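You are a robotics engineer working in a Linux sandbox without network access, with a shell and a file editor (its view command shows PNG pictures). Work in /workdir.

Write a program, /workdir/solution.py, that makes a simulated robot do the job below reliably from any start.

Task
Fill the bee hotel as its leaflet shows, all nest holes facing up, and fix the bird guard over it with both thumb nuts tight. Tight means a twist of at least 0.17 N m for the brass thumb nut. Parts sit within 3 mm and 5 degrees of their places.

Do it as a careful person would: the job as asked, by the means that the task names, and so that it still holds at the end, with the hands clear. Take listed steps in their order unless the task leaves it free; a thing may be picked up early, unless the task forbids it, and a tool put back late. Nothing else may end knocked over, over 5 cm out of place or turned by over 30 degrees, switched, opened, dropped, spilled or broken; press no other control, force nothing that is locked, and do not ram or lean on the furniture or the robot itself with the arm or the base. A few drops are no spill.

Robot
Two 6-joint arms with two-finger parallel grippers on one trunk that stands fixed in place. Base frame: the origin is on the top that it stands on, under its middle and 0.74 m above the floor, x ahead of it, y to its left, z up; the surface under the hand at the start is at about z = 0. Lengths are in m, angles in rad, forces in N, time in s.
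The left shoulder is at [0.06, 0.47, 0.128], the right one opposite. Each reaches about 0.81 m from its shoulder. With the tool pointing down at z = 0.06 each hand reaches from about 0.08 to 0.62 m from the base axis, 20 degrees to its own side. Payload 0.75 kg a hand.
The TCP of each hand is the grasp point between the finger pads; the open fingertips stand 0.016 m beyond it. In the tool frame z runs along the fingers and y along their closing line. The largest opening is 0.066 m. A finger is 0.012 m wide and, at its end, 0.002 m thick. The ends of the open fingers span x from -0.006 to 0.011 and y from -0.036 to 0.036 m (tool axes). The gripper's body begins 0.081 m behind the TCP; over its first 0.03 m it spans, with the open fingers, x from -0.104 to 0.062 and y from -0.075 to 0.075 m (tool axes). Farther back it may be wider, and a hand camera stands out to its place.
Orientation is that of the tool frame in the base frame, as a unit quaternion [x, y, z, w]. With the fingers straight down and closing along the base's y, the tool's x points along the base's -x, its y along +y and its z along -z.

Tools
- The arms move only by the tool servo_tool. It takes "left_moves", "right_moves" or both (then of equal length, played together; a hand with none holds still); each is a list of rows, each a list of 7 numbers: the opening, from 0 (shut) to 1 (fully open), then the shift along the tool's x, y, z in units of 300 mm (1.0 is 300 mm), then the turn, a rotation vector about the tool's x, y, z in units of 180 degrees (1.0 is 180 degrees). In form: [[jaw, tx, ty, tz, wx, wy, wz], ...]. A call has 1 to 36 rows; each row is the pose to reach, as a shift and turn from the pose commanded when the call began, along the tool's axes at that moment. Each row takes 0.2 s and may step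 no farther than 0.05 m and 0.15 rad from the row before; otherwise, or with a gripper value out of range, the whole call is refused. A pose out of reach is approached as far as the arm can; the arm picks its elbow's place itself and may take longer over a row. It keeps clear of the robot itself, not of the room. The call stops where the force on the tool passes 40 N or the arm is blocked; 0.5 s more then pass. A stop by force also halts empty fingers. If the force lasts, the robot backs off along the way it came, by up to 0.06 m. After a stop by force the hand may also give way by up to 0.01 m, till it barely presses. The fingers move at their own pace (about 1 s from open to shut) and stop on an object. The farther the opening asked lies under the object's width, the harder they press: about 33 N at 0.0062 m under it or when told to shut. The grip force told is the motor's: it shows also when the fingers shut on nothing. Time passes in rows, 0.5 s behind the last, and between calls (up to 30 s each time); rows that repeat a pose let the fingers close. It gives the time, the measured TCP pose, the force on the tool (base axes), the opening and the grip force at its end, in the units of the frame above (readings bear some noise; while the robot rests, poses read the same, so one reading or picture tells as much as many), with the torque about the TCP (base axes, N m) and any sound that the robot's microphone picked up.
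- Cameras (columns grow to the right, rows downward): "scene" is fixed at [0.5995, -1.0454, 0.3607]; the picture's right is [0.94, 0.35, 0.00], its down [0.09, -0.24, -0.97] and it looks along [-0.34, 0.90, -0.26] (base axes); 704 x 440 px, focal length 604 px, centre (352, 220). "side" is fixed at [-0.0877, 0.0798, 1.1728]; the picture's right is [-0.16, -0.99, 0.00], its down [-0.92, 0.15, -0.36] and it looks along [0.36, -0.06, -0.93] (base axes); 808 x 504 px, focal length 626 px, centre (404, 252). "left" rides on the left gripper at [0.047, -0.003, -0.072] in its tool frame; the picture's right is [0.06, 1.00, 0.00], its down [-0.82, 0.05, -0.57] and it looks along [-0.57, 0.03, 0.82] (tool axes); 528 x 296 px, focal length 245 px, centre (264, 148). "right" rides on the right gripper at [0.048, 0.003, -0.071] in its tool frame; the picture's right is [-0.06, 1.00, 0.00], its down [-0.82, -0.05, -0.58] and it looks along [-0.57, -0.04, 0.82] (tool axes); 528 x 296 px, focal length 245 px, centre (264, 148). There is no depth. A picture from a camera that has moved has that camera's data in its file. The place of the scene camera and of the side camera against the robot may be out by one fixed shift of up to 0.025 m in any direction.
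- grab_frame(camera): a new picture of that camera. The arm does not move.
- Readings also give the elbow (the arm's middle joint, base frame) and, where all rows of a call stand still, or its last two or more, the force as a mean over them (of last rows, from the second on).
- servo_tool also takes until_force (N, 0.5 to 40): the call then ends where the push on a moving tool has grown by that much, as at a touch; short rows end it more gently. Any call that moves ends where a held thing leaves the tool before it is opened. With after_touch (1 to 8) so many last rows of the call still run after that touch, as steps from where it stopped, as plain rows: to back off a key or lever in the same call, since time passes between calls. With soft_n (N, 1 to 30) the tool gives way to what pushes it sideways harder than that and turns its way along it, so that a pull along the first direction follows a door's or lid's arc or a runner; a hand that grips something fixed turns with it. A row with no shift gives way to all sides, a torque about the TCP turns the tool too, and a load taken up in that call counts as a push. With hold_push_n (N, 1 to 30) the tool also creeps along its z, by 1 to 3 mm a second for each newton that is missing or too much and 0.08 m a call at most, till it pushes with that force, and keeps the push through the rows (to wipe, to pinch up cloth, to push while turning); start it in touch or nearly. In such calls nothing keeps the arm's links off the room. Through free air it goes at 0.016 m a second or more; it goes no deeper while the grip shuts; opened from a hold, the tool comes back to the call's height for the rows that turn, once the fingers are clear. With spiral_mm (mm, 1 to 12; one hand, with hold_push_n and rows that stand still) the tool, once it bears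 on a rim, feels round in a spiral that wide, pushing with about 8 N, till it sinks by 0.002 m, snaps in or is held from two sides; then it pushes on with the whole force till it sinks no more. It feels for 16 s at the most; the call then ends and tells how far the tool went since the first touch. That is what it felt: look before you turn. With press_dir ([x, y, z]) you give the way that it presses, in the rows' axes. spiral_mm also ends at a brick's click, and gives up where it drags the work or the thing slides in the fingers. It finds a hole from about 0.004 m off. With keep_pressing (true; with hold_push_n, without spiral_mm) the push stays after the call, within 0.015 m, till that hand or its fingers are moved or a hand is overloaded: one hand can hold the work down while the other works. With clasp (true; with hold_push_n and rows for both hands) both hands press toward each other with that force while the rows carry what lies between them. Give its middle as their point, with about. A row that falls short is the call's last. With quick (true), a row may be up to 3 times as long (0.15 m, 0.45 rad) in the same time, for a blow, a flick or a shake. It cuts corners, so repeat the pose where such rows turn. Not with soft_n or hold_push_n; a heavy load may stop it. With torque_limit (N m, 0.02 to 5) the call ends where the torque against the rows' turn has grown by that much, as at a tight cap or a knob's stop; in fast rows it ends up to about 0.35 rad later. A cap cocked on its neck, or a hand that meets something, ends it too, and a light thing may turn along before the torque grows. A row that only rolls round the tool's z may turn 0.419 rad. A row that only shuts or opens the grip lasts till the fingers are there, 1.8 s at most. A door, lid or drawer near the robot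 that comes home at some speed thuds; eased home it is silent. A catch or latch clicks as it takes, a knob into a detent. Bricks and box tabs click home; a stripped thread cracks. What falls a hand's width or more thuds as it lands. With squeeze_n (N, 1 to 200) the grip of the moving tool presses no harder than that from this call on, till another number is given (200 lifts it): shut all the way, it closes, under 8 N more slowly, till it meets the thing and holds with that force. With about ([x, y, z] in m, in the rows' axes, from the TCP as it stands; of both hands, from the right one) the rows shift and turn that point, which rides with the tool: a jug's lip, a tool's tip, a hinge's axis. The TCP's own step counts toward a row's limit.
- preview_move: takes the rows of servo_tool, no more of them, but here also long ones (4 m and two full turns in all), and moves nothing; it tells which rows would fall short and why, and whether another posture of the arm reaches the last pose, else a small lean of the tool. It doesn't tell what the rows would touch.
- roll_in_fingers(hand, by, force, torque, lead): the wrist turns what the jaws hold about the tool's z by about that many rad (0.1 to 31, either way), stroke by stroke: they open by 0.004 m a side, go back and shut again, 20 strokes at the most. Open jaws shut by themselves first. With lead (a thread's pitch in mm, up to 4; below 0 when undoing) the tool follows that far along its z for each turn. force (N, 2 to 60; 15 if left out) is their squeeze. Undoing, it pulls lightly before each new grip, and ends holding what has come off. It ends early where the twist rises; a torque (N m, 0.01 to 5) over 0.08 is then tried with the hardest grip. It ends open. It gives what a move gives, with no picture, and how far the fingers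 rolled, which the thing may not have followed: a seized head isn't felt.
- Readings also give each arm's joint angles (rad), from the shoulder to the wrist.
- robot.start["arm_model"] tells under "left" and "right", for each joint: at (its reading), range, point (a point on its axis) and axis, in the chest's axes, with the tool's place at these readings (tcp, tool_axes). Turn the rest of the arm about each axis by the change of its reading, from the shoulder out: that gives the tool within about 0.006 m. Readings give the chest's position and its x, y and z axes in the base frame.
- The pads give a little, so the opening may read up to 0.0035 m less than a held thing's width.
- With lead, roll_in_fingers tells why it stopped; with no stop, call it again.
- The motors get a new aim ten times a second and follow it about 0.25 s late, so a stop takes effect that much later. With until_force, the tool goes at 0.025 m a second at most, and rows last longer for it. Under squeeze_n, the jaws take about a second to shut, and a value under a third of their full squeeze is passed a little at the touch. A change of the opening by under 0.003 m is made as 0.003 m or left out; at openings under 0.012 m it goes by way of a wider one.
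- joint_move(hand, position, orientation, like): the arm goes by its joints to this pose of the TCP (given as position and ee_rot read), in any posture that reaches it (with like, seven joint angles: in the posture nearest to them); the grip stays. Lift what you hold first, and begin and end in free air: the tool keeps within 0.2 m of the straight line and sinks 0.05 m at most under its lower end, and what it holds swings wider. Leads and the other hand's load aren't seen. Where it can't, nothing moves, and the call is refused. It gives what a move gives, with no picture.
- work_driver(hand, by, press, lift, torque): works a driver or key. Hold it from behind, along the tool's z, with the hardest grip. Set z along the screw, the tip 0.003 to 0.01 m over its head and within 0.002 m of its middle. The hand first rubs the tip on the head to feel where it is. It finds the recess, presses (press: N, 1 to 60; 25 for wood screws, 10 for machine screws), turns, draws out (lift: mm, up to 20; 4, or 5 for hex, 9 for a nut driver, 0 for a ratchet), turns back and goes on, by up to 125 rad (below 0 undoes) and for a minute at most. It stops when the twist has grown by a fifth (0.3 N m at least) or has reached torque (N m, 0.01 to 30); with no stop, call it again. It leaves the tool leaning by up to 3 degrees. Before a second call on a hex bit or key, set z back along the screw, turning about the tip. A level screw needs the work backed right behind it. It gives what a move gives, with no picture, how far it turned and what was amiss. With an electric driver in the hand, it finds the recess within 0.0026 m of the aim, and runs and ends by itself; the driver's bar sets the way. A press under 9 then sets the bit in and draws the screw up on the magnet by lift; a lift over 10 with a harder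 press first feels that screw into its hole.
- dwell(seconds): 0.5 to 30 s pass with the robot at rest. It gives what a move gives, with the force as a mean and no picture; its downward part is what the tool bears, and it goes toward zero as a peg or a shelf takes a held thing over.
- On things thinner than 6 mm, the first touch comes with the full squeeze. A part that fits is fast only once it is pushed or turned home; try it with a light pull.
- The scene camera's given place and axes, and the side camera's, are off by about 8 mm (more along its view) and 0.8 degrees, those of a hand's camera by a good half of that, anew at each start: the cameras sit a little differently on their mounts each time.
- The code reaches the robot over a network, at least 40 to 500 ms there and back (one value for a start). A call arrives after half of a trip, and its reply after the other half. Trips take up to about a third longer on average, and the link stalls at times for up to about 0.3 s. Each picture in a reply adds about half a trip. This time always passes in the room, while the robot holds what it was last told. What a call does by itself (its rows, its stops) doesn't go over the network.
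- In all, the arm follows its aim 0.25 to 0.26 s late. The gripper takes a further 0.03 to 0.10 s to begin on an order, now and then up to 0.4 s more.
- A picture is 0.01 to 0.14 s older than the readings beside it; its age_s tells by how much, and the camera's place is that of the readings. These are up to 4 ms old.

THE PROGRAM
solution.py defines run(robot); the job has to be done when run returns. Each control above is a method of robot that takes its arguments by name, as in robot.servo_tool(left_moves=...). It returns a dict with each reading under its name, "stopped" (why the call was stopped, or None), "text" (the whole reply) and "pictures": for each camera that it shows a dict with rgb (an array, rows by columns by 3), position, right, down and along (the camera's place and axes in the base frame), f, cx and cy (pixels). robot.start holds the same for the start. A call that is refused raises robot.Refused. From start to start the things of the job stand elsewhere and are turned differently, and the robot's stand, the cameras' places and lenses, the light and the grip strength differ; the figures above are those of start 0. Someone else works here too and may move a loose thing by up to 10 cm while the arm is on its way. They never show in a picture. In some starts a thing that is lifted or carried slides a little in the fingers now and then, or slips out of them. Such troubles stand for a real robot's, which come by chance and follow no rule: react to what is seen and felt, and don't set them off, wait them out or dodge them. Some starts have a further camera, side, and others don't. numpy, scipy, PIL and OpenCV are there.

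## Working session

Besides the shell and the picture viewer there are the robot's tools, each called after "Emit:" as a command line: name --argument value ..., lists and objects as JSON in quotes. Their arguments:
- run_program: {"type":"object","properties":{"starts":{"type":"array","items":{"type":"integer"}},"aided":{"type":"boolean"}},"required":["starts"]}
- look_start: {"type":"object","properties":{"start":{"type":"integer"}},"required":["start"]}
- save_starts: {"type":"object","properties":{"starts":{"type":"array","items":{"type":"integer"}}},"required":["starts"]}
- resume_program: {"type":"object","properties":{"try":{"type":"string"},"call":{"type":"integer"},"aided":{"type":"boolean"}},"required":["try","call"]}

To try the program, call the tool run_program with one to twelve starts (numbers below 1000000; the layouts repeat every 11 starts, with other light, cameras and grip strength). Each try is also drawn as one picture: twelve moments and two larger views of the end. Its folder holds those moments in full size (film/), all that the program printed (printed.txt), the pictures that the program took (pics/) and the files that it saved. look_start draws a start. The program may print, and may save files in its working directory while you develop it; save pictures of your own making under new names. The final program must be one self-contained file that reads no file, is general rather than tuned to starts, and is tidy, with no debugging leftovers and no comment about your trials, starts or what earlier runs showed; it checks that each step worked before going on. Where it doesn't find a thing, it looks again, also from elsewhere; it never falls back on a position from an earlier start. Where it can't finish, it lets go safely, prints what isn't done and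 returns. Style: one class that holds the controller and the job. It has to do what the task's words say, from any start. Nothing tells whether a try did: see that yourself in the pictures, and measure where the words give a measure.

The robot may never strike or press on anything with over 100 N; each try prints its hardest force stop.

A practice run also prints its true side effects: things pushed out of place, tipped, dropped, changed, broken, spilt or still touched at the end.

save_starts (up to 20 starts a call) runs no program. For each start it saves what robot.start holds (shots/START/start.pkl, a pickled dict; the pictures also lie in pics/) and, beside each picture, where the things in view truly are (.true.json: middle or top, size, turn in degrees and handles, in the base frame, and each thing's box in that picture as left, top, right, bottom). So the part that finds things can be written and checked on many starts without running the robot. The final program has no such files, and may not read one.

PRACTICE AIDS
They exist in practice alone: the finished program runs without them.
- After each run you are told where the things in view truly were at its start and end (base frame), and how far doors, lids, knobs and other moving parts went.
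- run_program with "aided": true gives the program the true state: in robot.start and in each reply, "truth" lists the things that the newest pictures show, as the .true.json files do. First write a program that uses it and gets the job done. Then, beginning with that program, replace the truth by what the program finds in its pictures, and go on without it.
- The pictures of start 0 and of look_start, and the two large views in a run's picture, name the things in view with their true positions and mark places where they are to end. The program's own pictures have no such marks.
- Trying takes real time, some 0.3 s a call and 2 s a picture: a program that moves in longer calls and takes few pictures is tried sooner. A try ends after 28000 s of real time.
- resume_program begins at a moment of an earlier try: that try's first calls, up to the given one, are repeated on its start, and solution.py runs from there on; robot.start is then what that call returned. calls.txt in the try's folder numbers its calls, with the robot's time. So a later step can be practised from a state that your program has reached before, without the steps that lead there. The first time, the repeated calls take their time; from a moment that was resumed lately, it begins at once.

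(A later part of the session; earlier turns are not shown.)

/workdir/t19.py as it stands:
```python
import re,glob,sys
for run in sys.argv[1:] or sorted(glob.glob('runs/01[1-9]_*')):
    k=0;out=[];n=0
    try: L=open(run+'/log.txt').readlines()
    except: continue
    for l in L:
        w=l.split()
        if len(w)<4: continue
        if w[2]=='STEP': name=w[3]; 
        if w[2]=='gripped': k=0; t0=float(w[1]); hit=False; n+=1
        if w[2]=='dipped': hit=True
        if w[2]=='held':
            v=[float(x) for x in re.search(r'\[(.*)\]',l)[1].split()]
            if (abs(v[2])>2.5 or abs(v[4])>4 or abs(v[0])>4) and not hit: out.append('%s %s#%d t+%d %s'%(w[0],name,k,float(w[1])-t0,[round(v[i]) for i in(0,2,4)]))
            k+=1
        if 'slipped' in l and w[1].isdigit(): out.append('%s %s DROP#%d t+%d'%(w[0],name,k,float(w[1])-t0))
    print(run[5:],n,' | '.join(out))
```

```bash
cd /workdir && sed -n 311,620p src/e_job.py
```

```text
        """Looks for a lost thing where it came from, then farther and farther from where it was."""
        origin, thing.origin = thing.origin, None
        if origin and origin.host and self.sight_again(thing, origin.host.pose @ origin.seat) is not None:
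            thing.lost = False
            return self.put(thing, origin.host, origin.seat)
        centre, views = thing.pose[:2, 3], []
        for reach, count in ((0.07, 4), (0.18, 6), (0.32, 10)):
            for x, y in circle(count, reach, *centre):
                view = self.look_at((np.clip(x, 0.1, 0.7), np.clip(y, -0.6, 0.6), 0.03), 0.31)
                views += [view] * bool(view)
            span = reach + thing.kind.radius + 0.08
            found = find_things(views, [thing.name], self.known(), centre - span, centre + span)[0]
            self.say('SEEK', thing.name, [(round(t.match, 2), round(float(t.score), 2), t.pose[:2, 3] - centre) for t in found])  #D
            if found and found[0].match > 0.6:
                thing.host, thing.lost = None, False
                return self.shift(thing, found[0].pose)
        self.peek()  #D
        raise RuntimeError('the %s is nowhere to be seen' % thing.name)

    def confirm(self, plan):
        """Looks at a thing and its neighbours from above before the hand comes down among them."""
        arm, thing = plan.arm, plan.thing
        arm.anchored = False
        self.set_jaw(arm, FULL_GAP)
        view = self.look_at(carry(thing.pose, UP * thing.kind.level / 2), 0.23, [arm], joints_for(arm, thing.pose @ plan.grip)[5])
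        if view is None:
            return
        for other in self.things:
            if not other.host and other.name != 'leaflet' and np.linalg.norm(other.pose[:2, 3] - thing.pose[:2, 3]) < 0.13 + other.kind.radius:
                fit = self.sight(view, other, spread(2.5, 2.5, 0.7, 0.3, 0.3, 2))
                shown = fit.count > 0.35 * len(other.model.points) ** 0.8 or other is thing
                other.lost = shown and fit.match < 0.42
                if shown and fit.match > 0.6:
                    self.shift(other, levelled(fit.pose))
        if any(other.lost for other in self.things):
            raise RuntimeError('something has been moved')

    # ------------------------------------------------------------ handling

    def pick(self, plan):
        arm, thing, grip = plan.arm, plan.thing, plan.grip
        self.set_jaw(arm, thing.kind.width + OPEN_BY)
        self.travel(arm, lifted(thing.pose @ grip, thing.kind.height - carry(grip, thing.kind.pad)[2] + 0.022))
        fit = self.sight(self.look(arm), thing, spread(2.5, 2.5, 0.7, 0.4, 0.4, 2))
        if fit.match < 0.42:
            (thing.host or thing).lost = True
            raise RuntimeError('the %s is not where it was' % thing.name)
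        thing.pose = fit.pose
        self.glide(arm, lifted(thing.pose @ grip, 0.012))
        self.approach(arm, thing.pose @ grip, thing.kind.pad[None], 1.1 * MM, 6)
        reply = self.set_jaw(arm, 0, squeeze_n=thing.kind.squeeze)
        self.say('  gripped', arm.gap * 1000, reply[arm.side + '_grasp_force'])  #D
        if abs(arm.gap - thing.kind.width) > 6 * MM:
            self.open_and_rise(arm, thing.kind.width + OPEN_BY)
            raise RuntimeError('the grip on the %s failed' % thing.name)
        hold = inv(self.tool(arm)) @ thing.pose
        hold[1, 3] -= carry(hold, carry(grip, thing.kind.pad))[1]
        thing.origin = Rec(pose=thing.pose, host=thing.host, seat=thing.seat)
        arm.held, arm.hold, thing.host = thing, hold, None
        self.glide(arm, lifted(tool_at(arm, arm.goal), 0.025))
        self.sight_held(arm, self.look(arm))

    def open_and_rise(self, arm, gap, rise=0.035):
        arm.held = None
        self.set_jaw(arm, gap)
        self.glide(arm, lifted(tool_at(arm, arm.goal), rise))

    def set_down(self, arm, pose):
        """Stands the held thing on the table."""
        thing = arm.held
        self.travel(arm, lifted(pose, 0.02) @ inv(arm.hold))
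        self.sight_held(arm, self.look(arm))
        self.approach(arm, lifted(pose, 3 * MM) @ inv(arm.hold), carry(arm.hold, thing.kind.foot), 2 * MM, 3)
        self.glide(arm, lifted(pose, -2 * MM) @ inv(arm.hold), 0.003)
        thing.pose = levelled(self.tool(arm) @ arm.hold)
        self.open_and_rise(arm, thing.kind.width + OPEN_BY)

    def height_over(self, arm, target):
        """How far the highest corner of the held thing's foot is above a pose."""
        return carry(inv(target) @ self.tool(arm) @ arm.hold, arm.held.kind.foot)[:, 2].max()

    def lower(self, arm, target, start):
        """Lets the held thing down from start above its seat, as far as the fingers have room. Tells if it got there."""
        kind, goal, planes = arm.held.kind, target @ inv(arm.hold), self.obstacles(arm.held)
        end = next((rise for rise in np.arange(-1.5, 20) * MM if room_for(planes, goal, kind.width + LET_GO_BY, [rise]) > 0.7 * MM), None)
        if end is None:
            raise RuntimeError('there is no room for the fingers')
        for height in np.linspace(start, end, int((start - end) / 0.009) + 2)[1:]:
            reply = self.glide(arm, lifted(goal, height), 0.004)
            self.say('  down', round(height * 1000), (step_of(inv(target) @ self.tool(arm) @ arm.hold) - height * np.r_[UP, 0, 0, 0]) * [1e3, 1e3, 1e3, 57.3, 57.3, 57.3], reply[arm.side + '_wrist_force'], quiet=True)  #D
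            if (inv(goal) @ self.tool(arm))[:3, 3] @ goal[2, :3] > height + 5.5 * MM:
                self.say('  BLOCKED at', height * 1000)  #D
                return False
        self.sight_held(arm, self.look(arm))
        self.say('  bottom', end * 1000, self.height_over(arm, target) * 1000)  #D
        return self.height_over(arm, target) < max(end, 0) + 4 * MM

    def hover(self, arm, host, seat):
        """Brings the held thing over its seat, and finds both afresh."""
        thing = arm.held
        for height in (max(each, thing.kind.entry + 0.012) for each in (0.148, 0.12, 0.1)):
            pose = lifted(host.pose @ seat, height - (host.pose @ seat)[2, 3]) @ inv(arm.hold)
            if reachable(arm, pose):
                break
        self.travel(arm, pose)
        self.size_up(arm, host)

    def size_up(self, arm, host):
        view = self.look(arm)
        self.sight_held(arm, view)
        self.sight_host(view, host)

    def line_up(self, arm, target, entry, shift):
        """Stands the held thing just over the mouth of its seat, which lies entry above the seat."""
        kind = arm.held.kind
        goal = frame(np.r_[shift, 0] * kind.slack) @ target @ inv(arm.hold)
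        if not reachable(arm, lifted(goal, entry + 0.012), 0.998):
            raise RuntimeError('the %s has swung too far in the fingers' % arm.held.name)
        self.approach(arm, lifted(goal, entry + 2 * MM), carry(arm.hold, kind.foot), 0.75 * kind.slack, 14)

    def insert(self, arm, host, seat):
        """Tries the held thing in its seat until it goes in, lets go of it there and checks how it sits."""
        thing = arm.held
        self.hover(arm, host, seat)
        entry = min(thing.kind.entry, host.kind.height + host.pose[2, 3]) - (host.pose @ seat)[2, 3]
        for shift in SEARCH:
            self.glide(arm, lifted(host.pose @ seat, entry + 0.012) @ inv(arm.hold))
            self.size_up(arm, host)
            target = host.pose @ seat
            self.line_up(arm, target, entry, shift)
            self.dip(arm, 0.007)
            self.sight_held(arm, self.look(arm))
            height = self.height_over(arm, target)
            self.say('  dipped', (height - entry) * 1000, step_of(inv(target) @ thing.pose)[[0, 1, 3, 4, 5]] * [1e3, 1e3, 57.3, 57.3, 57.3])  #D
            if height < entry - 2.2 * MM and self.lower(arm, target, height):
                break
            now = tool_at(arm, arm.goal)
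            self.glide(arm, lifted(now, entry + 0.012 - (inv(target) @ now @ arm.hold)[2, 3]), 0.006)
        else:
            raise RuntimeError("the %s doesn't go in" % thing.name)
        self.put(thing, host, seat)
        self.open_and_rise(arm, thing.kind.width + LET_GO_BY)
        view = self.look(arm)
        self.sight_host(view, host)
        fit = self.sight(view, thing, spread(1, 1, 4, 1, 1, 2), 3)
        self.say('NOTE', 'seat %.2f %.1f' % (fit.match, (fit.pose - thing.pose)[2, 3] * 1000)) if fit.match < 0.5 or abs((fit.pose - thing.pose)[2, 3]) > 0.003 else 0  #D

    def put_back(self, arm):
        origin = arm.held.origin
        if origin.host:
            self.insert(arm, origin.host, origin.seat)
        else:
            self.set_down(arm, levelled(origin.pose))

    def choose(self, name, goals):
        """The best move for one thing of this name: to one of the goals, or else to a place on the way there."""
        things, kind = self.loose(name), KINDS[name]
        rise = max(kind.entry + 0.012, 0.1) - goals[0][2, 3]
        plan = cheapest(plan_move(arm, thing, goals, rise, self.obstacles(thing)) for thing in things for arm in self.arms)
        if not plan or (plan.cost > 4 and name != 'tube'):
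            stage = cheapest(plan_stage(self.arms, thing, goals, rise, self.obstacles(thing)) for thing in things)
            if stage and (not plan or stage.cost + 2 < plan.cost):
                plan = stage
        if not plan:
            raise RuntimeError('no arm can bring the %s to its place' % name)
        self.say('STEP', name, plan.arm.side, 'lean %.0f cost %.1f' % (np.arccos(min(1, -plan.grip[2, 2])) / DEG, plan.cost), 'goal', plan.goal[:3, 3])  #D
        return plan

    def fit_in(self, name, host, seat):
        """Takes one thing of this name to its seat, or to a place on the way. Tells if it has arrived."""
        plan = self.choose(name, turned_ways(host.pose @ seat, KINDS[name].folds))
        turned = inv(host.pose) @ plan.goal
        self.confirm(plan)
        self.pick(plan)
        if plan.goal[2, 3] < 0.005:
            self.set_down(plan.arm, plan.goal)
            return False
        self.insert(plan.arm, host, turned)
        plan.thing.done = True
        return True

    # ------------------------------------------------------------ the nuts

    def sight_nut(self, arm, nut):
        """Finds the case and a nut on its stud afresh. Gives the nut's height over the guard."""
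        view = self.look(arm)
        self.sight_host(view, self.case)
        on_stud = frame((np.sign(nut.seat[0, 3]) * POST_X * MM, 0, nut.seat[2, 3]))
        fit = self.sight(view, nut, spread(0.7, 0.7, 2, 1, 1, 1), 3, self.case.pose @ on_stud)
        if fit.match < 0.45:
            raise RuntimeError('the nut is not on its stud')
        self.put(nut, self.case, frame((inv(self.case.pose) @ fit.pose)[:3, 3]))
        self.say('  nut', nut.seat[2, 3] * 1000 - CLAMP, nut.seat[:2, 3] * 1000, self.case.pose[:2, 3] * 1000, yaw_of(self.case.pose) / DEG)  #D
        return nut.seat[2, 3] - CLAMP * MM

    def stroke(self, arm, nut, start, inset, squeeze):
        """Turns the wrist back above a nut and grips it, inset toward the middle of the pads."""
        self.turn_wrist(arm, start)
        self.sight_nut(arm, nut)
        pose = turning_pose(arm, nut) @ flat(0, 0, start) @ frame((-inset, 0, 0))
        self.approach(arm, pose, NUT_PAD[None], 0.9 * MM, 10)
        self.set_jaw(arm, 0, squeeze_n=squeeze)
        if abs(arm.gap - nut.kind.width) > 4 * MM:
            self.open_and_rise(arm, NUT_GAP)
            raise RuntimeError('the grip on the nut failed')

    def tighten(self, arm, nut, idle):
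        """Turns on in small steps with the hardest grip. Gives the twist reached, beyond what turning idly takes."""
        self.stroke(arm, nut, -0.25, 3 * MM, 200)
        twists, most = [], 0
        while len(twists) < 16 and most < FULL_TWIST:
            twists.append(self.turn_wrist(arm, arm.goal[5] + 0.03)['twist'] - idle)
            most = max(most, sum(twists[-3:]) / 3)
        self.open_and_rise(arm, NUT_GAP, 0.016)
        self.say('NOTE', 'twist %.2f n %d idle %.2f' % (most, len(twists), idle))  #D
        self.say('  twists', np.array(twists))  #D
        return most

    def screw(self, stud):
        """Runs the nut on a stud down by strokes of the wrist, and tightens it. Tells if it is tight."""
        nut = min((thing for thing in self.things if thing.name == 'nut' and thing.done),
                  key=lambda thing: np.linalg.norm(thing.seat[:2, 3] - stud[:2, 3]))
        poses = [(arm, turning_pose(arm, nut)) for arm in self.arms]
        options = [(pose[2, 2] + 0.01 * stretch(arm, pose), arm, pose) for arm, pose in poses if pose is not None]
        if not options:
            raise RuntimeError('no arm reaches the nut')
        _, arm, pose = min(options, key=lambda option: option[0])
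        lean = np.linalg.norm(pose[:2, 2])
        swing = 2.85 if lean < SKEW else np.arcsin(SKEW / lean)
        self.say('STEP screw', arm.side, 'lean %.0f' % (lean / DEG), swing)  #D
        self.set_jaw(arm, NUT_GAP)
        self.travel(arm, lifted(pose, 0.02))
        idle = [0.05]
        for _ in range(int(25 / swing) + 2):
            self.stroke(arm, nut, -swing, MM, 16)
            reply = self.turn_wrist(arm, swing, torque_limit=0.1)
            self.open_and_rise(arm, NUT_GAP, 0.016)
            if not reply['stopped']:
                idle.append(reply['twist'])
            if reply['stopped'] or nut.seat[2, 3] < (CLAMP + 0.3) * MM:
                twist = self.tighten(arm, nut, np.median(idle))
                for _ in range(2):
                    if 0.1 < twist < FULL_TWIST:
                        twist = max(twist, self.tighten(arm, nut, np.median(idle)))
                if twist > LEAST_TWIST:
                    if self.sight_nut(arm, nut) < 2.2 * MM:
                        return True
                    self.stroke(arm, nut, swing, MM, 200)
                    self.turn_wrist(arm, -swing)
                    self.open_and_rise(arm, NUT_GAP, 0.016)
        return False

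    # ------------------------------------------------------------ the whole job

    def clear_up(self):
        """Puts back what a hand still holds, and finds what has been lost."""
        for thing in self.things:
            if thing.lost:
                self.seek(thing)
        for arm in self.arms:
            if arm.held:
                self.put_back(arm)

    def persist(self, step, *arguments):
        """Repeats a step until it has worked."""
        reason = 'it did not work'
        for _ in range(8):
            try:
                self.clear_up()
                if step(*arguments):
                    return
            except (RuntimeError, self.robot.Refused) as trouble:
                reason = trouble
                self.say('TROUBLE', trouble)  #D
                self.peek()  #D
                if 'nowhere' in str(trouble): break  #D
        raise RuntimeError(reason)

    def steps(self):
        """The leaflet's steps in their order: what each achieves, the method that does it and its arguments."""
        holder = next(thing for thing in self.things if thing.name == 'tube holder')
        steps = [(name + ' in the case', self.fit_in, name, self.case, place) for name, place in FILLING]
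        steps += [('tube in the holder', self.fit_in, 'tube', holder, seat(x, y, 0, 16))
                  for x, y in rectangle(-HOLE_XY, HOLE_XY, -HOLE_XY, HOLE_XY)]
        steps.append(('guard on the posts', self.fit_in, 'guard', self.case, seat(0, 0, 0, POST)))
        for stud in (seat(-POST_X, 0, 0, THREAD), seat(POST_X, 0, 0, THREAD)):
            steps += [('nut on its stud', self.fit_in, 'nut', self.case, stud), ('nut tight', self.screw, stud)]
        return steps

    def work(self, first=None):
        left = [('anything',)]
        try:
            if first is None: self.survey()
            left = self.steps()[first or 0:]
            while left:
                self.save(19 - len(left))  #D
                self.persist(*left[0][1:])
                left.pop(0)
        except (RuntimeError, self.robot.Refused) as trouble:
            print('Not done: %s (%s).' % (', '.join(step[0] for step in left), trouble))
        self.save(20)  #D
        for arm in self.arms:
            self.park(arm)
```

```bash
cd /workdir && cat dv.py t21.py ed.py lg.py && cat solution.py && python t19.py 2>&1 | tail -30
```

```text
import pickle,glob,numpy as np,cv2
import hotel as H
from dev import fat
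def drops(pat='018_start*'):
    return sorted(glob.glob(f'runs/{pat}/drop_*.pkl'),key=lambda f:(f.split('/')[1],int(f.split('_')[-1][:-4])))
def load(f):
    D=pickle.load(open(f,'rb')); S=pickle.load(open(f.replace('drop_','state_d'),'rb')); V=[]
    for d in D['views']:
        v=fat(d); v.camera=d['camera']; v.mount=d['mount']; H.mask_fingers(v,v.mount); V.append(v)
    T=[]
    for d in S['things']:
        t=H.make_thing(d['name'],d['pose']); vars(t).update(d); T.append(t)
    for t in T: t.host=t.host and T[t.host-1]
    arms=[H.Rec(**a) for a in S['arms']]
    for a in arms: a.held=None
    return H.Rec(name=D['name'],thing=T[D['index']],things=T,views=V,arms=arms,fixtures=H.Rec(model=H.fixtures_shape(arms),pose=np.eye(4)),file=f)
from dv import *
from hotel import *
from mont import mont
import sys,time,sv
np.set_printoptions(precision=2,suppress=True,linewidth=170)
ims=[]
F=drops(sys.argv[1]); 
for i in map(int,sys.argv[2:]) if sys.argv[2:] else range(len(F)):
    d=load(F[i]); K=[t for t in d.things if not t.lost]; th=d.thing; c=th.pose[:2,3].copy()
    t=time.time(); f=find_fallen(d.views,th.kind,K,d.fixtures,c,0.3)
    print(i,F[i][9:16],d.name,'%.0fs'%(time.time()-t),'match %.2f n %d ev %.0f'%(f.match,f.count,evidence(f)),'mid',carry(f.pose,th.kind.middle)*1e3,'off %.0f'%(np.linalg.norm(carry(f.pose,th.kind.middle)[:2]-c)*1e3),'tilt %.0f'%(tilt_of(f.pose)/DEG),flush=True)
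    th.pose=f.pose
    v=max(d.views,key=lambda v:len(seen_edges(v,th.model,inv(v.camera)@th.pose,seen_from(v,K)).index)); u=project(v,carry(inv(v.camera)@th.pose,th.kind.middle))
    s=2 if th.kind.radius>.03 else 3.2; w,h=160/s,120/s; x,y=np.clip(u[0],w,528-w),np.clip(u[1],h,296-h)
    im=sv.draw(v,s,False,(x-w,y-h,x+w,y+h),[th]).copy(); cv2.putText(im,str(i),(3,14),0,.5,(0,0,255),1); ims.append(cv2.resize(im,(320,240)))
mont(ims,5,'v/a.png',labels=False)
def sub(f,a,b,n=1):
    f='/workdir/'+f; s=open(f).read(); assert a in s,(f,a); open(f,'w').write(s.replace(a,b) if n==0 else s.replace(a,b,n))
def between(f,a,b,new):
    f='/workdir/'+f; s=open(f).read(); i=s.index(a); j=s.index(b,i+1) if b else len(s); open(f,'w').write(s[:i]+new+s[j:])
"""per-step summary of logs"""
import sys,re
for run in sys.argv[1:]:
    out=[];cur=None
    for l in open(f'runs/{run}/log.txt'):
        w=l.split()
        if len(w)<3: continue
        if w[2]=='STEP':
            m=re.search(r'STEP (.*) (left|right) lean (\d+)',l); cur=[f"{w[0]}:{m[1][:4].strip()}{m[2][0].upper()}{m[3]}"]; out.append(cur)
        elif cur is None: continue
        elif w[2]=='dipped': cur.append('.' if float(w[3])<-2.2 else 'x')
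        elif w[2]=='BLOCKED': cur.append('B')
        elif w[2]=='bottom': cur.append('' if float(w[4])<max(float(w[3]),0)+4 else 'b')
        elif w[2]=='TROUBLE': cur.append(' [%s %s]'%(w[0],' '.join(w[3:])[:60]))
        elif w[2]=='STOPPED': cur.append('!')
        elif w[2]=='SEEK': cur.append(' <%s>'%' '.join(w[3:])[:60])
        elif w[2]=='NOTE': cur.append(' {%s}'%' '.join(w[3:])[:70])
        elif w[2]=='held':
            v=[float(x) for x in re.search(r'\[(.*)\]',l)[1].split()]
            if abs(v[2])>4: cur.append('(s%.0f)'%v[2])
    print(run,' '.join(''.join(c) for c in out))
import sys,traceback,os,pickle
sys.path.insert(0,'/workdir')
from hotel import *
from dev import *
def run(robot):
    Dev,resumed=devclass(); B=Dev(robot); st=int(os.getcwd().split('start')[-1]); rng=np.random.default_rng(st)
    B.survey(); B.save(0); spots=[]
    names=[['long divider','oak block','tube','nut','birch log','loft'],['short divider','reed bundle','tube','nut','blue block','guard'],['tube holder','bamboo bundle','short divider','tube','nut','long divider']][st%3]
    for name in names:
      try:
        plan=cheapest(plan_move(a,t,[t.pose],0.03,B.obstacles(t)) for t in B.loose(name) if not t.lost for a in B.arms)
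        arm,t=plan.arm,plan.thing
        B.pick(plan); h=rng.uniform(0.06,0.13)
        P=within_reach(arm,lifted(tool_at(arm,arm.goal),h),np.zeros(3)); B.glide(arm,P@nudge([0,0,0,0,rng.uniform(-.12,.12),0]))
        t.pose=B.tool(arm)@arm.hold; arm.held=None; t.lost=True; arm.jaw=1.0
        B.glide(arm,within_reach(arm,frame(np.r_[rng.normal(size=2)*0.02,0.01])@P,np.zeros(3)))
        V=B.look_round(np.r_[t.pose[:2,3],0.03]); B.peek()
        B.say('DROP',name,h,len(V))
        pickle.dump(dict(name=name,index=[u is t for u in B.things].index(True),views=[dict(slim(v),camera=v.camera,mount=B.arms[v.side=='right'].camera) for v in V]),open('drop_%d.pkl'%B.robot.n,'wb')); B.save('d%d'%B.robot.n)
      except Exception: B.say(traceback.format_exc())
    B.dump()
011_start1 28 627 tube#3 t+20 [4, -2, -5] | 699 tube#0 t+2 [1, 3, -1] | 892 guard#3 t+20 [-1, 0, 6] | 1308 guard#3 t+18 [-2, 0, 6] | 2052 guard#0 t+1 [1, 3, 0]
011_start5 16 446 tube#0 t+2 [-2, -4, 4] | 448 tube#1 t+7 [3, 3, -4] | 516 tube#0 t+2 [-2, -4, 3]
011_start8 16 87 long#1 t+6 [0, -7, 0] | 276 blue DROP#0 t+2 | 400 tube#3 t+19 [0, -5, -1] | 455 tube#1 t+7 [1, 3, -2] | 502 tube#3 t+35 [-5, -4, 4]
012_start8 1 
013_start5 1 
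014_start5 0 
015_start5 0 
016_start5 2 
017_start11 21 
017_start12 10 188 short#1 t+7 [-3, -2, 4] | 368 oak#0 t+2 [0, -3, 0] | 370 oak#1 t+10 [0, -6, 0] | 391 oak DROP#1 t+5
017_start13 20 264 loft#1 t+10 [2, 3, -2] | 495 birch#1 t+8 [0, -6, 0] | 542 tube#2 t+8 [4, -1, -5]
017_start14 20 89 long#2 t+11 [-5, 0, 11] | 102 long#3 t+42 [5, -8, 1]
017_start15 17 
017_start16 16 88 long#1 t+10 [0, -7, 0] | 371 tube#1 t+7 [-2, -5, 1] | 511 tube#0 t+2 [0, -3, 0] | 522 tube#3 t+24 [0, 4, 0]
018_start0 6 
018_start1 4 
018_start2 6 
018_start3 5 
```

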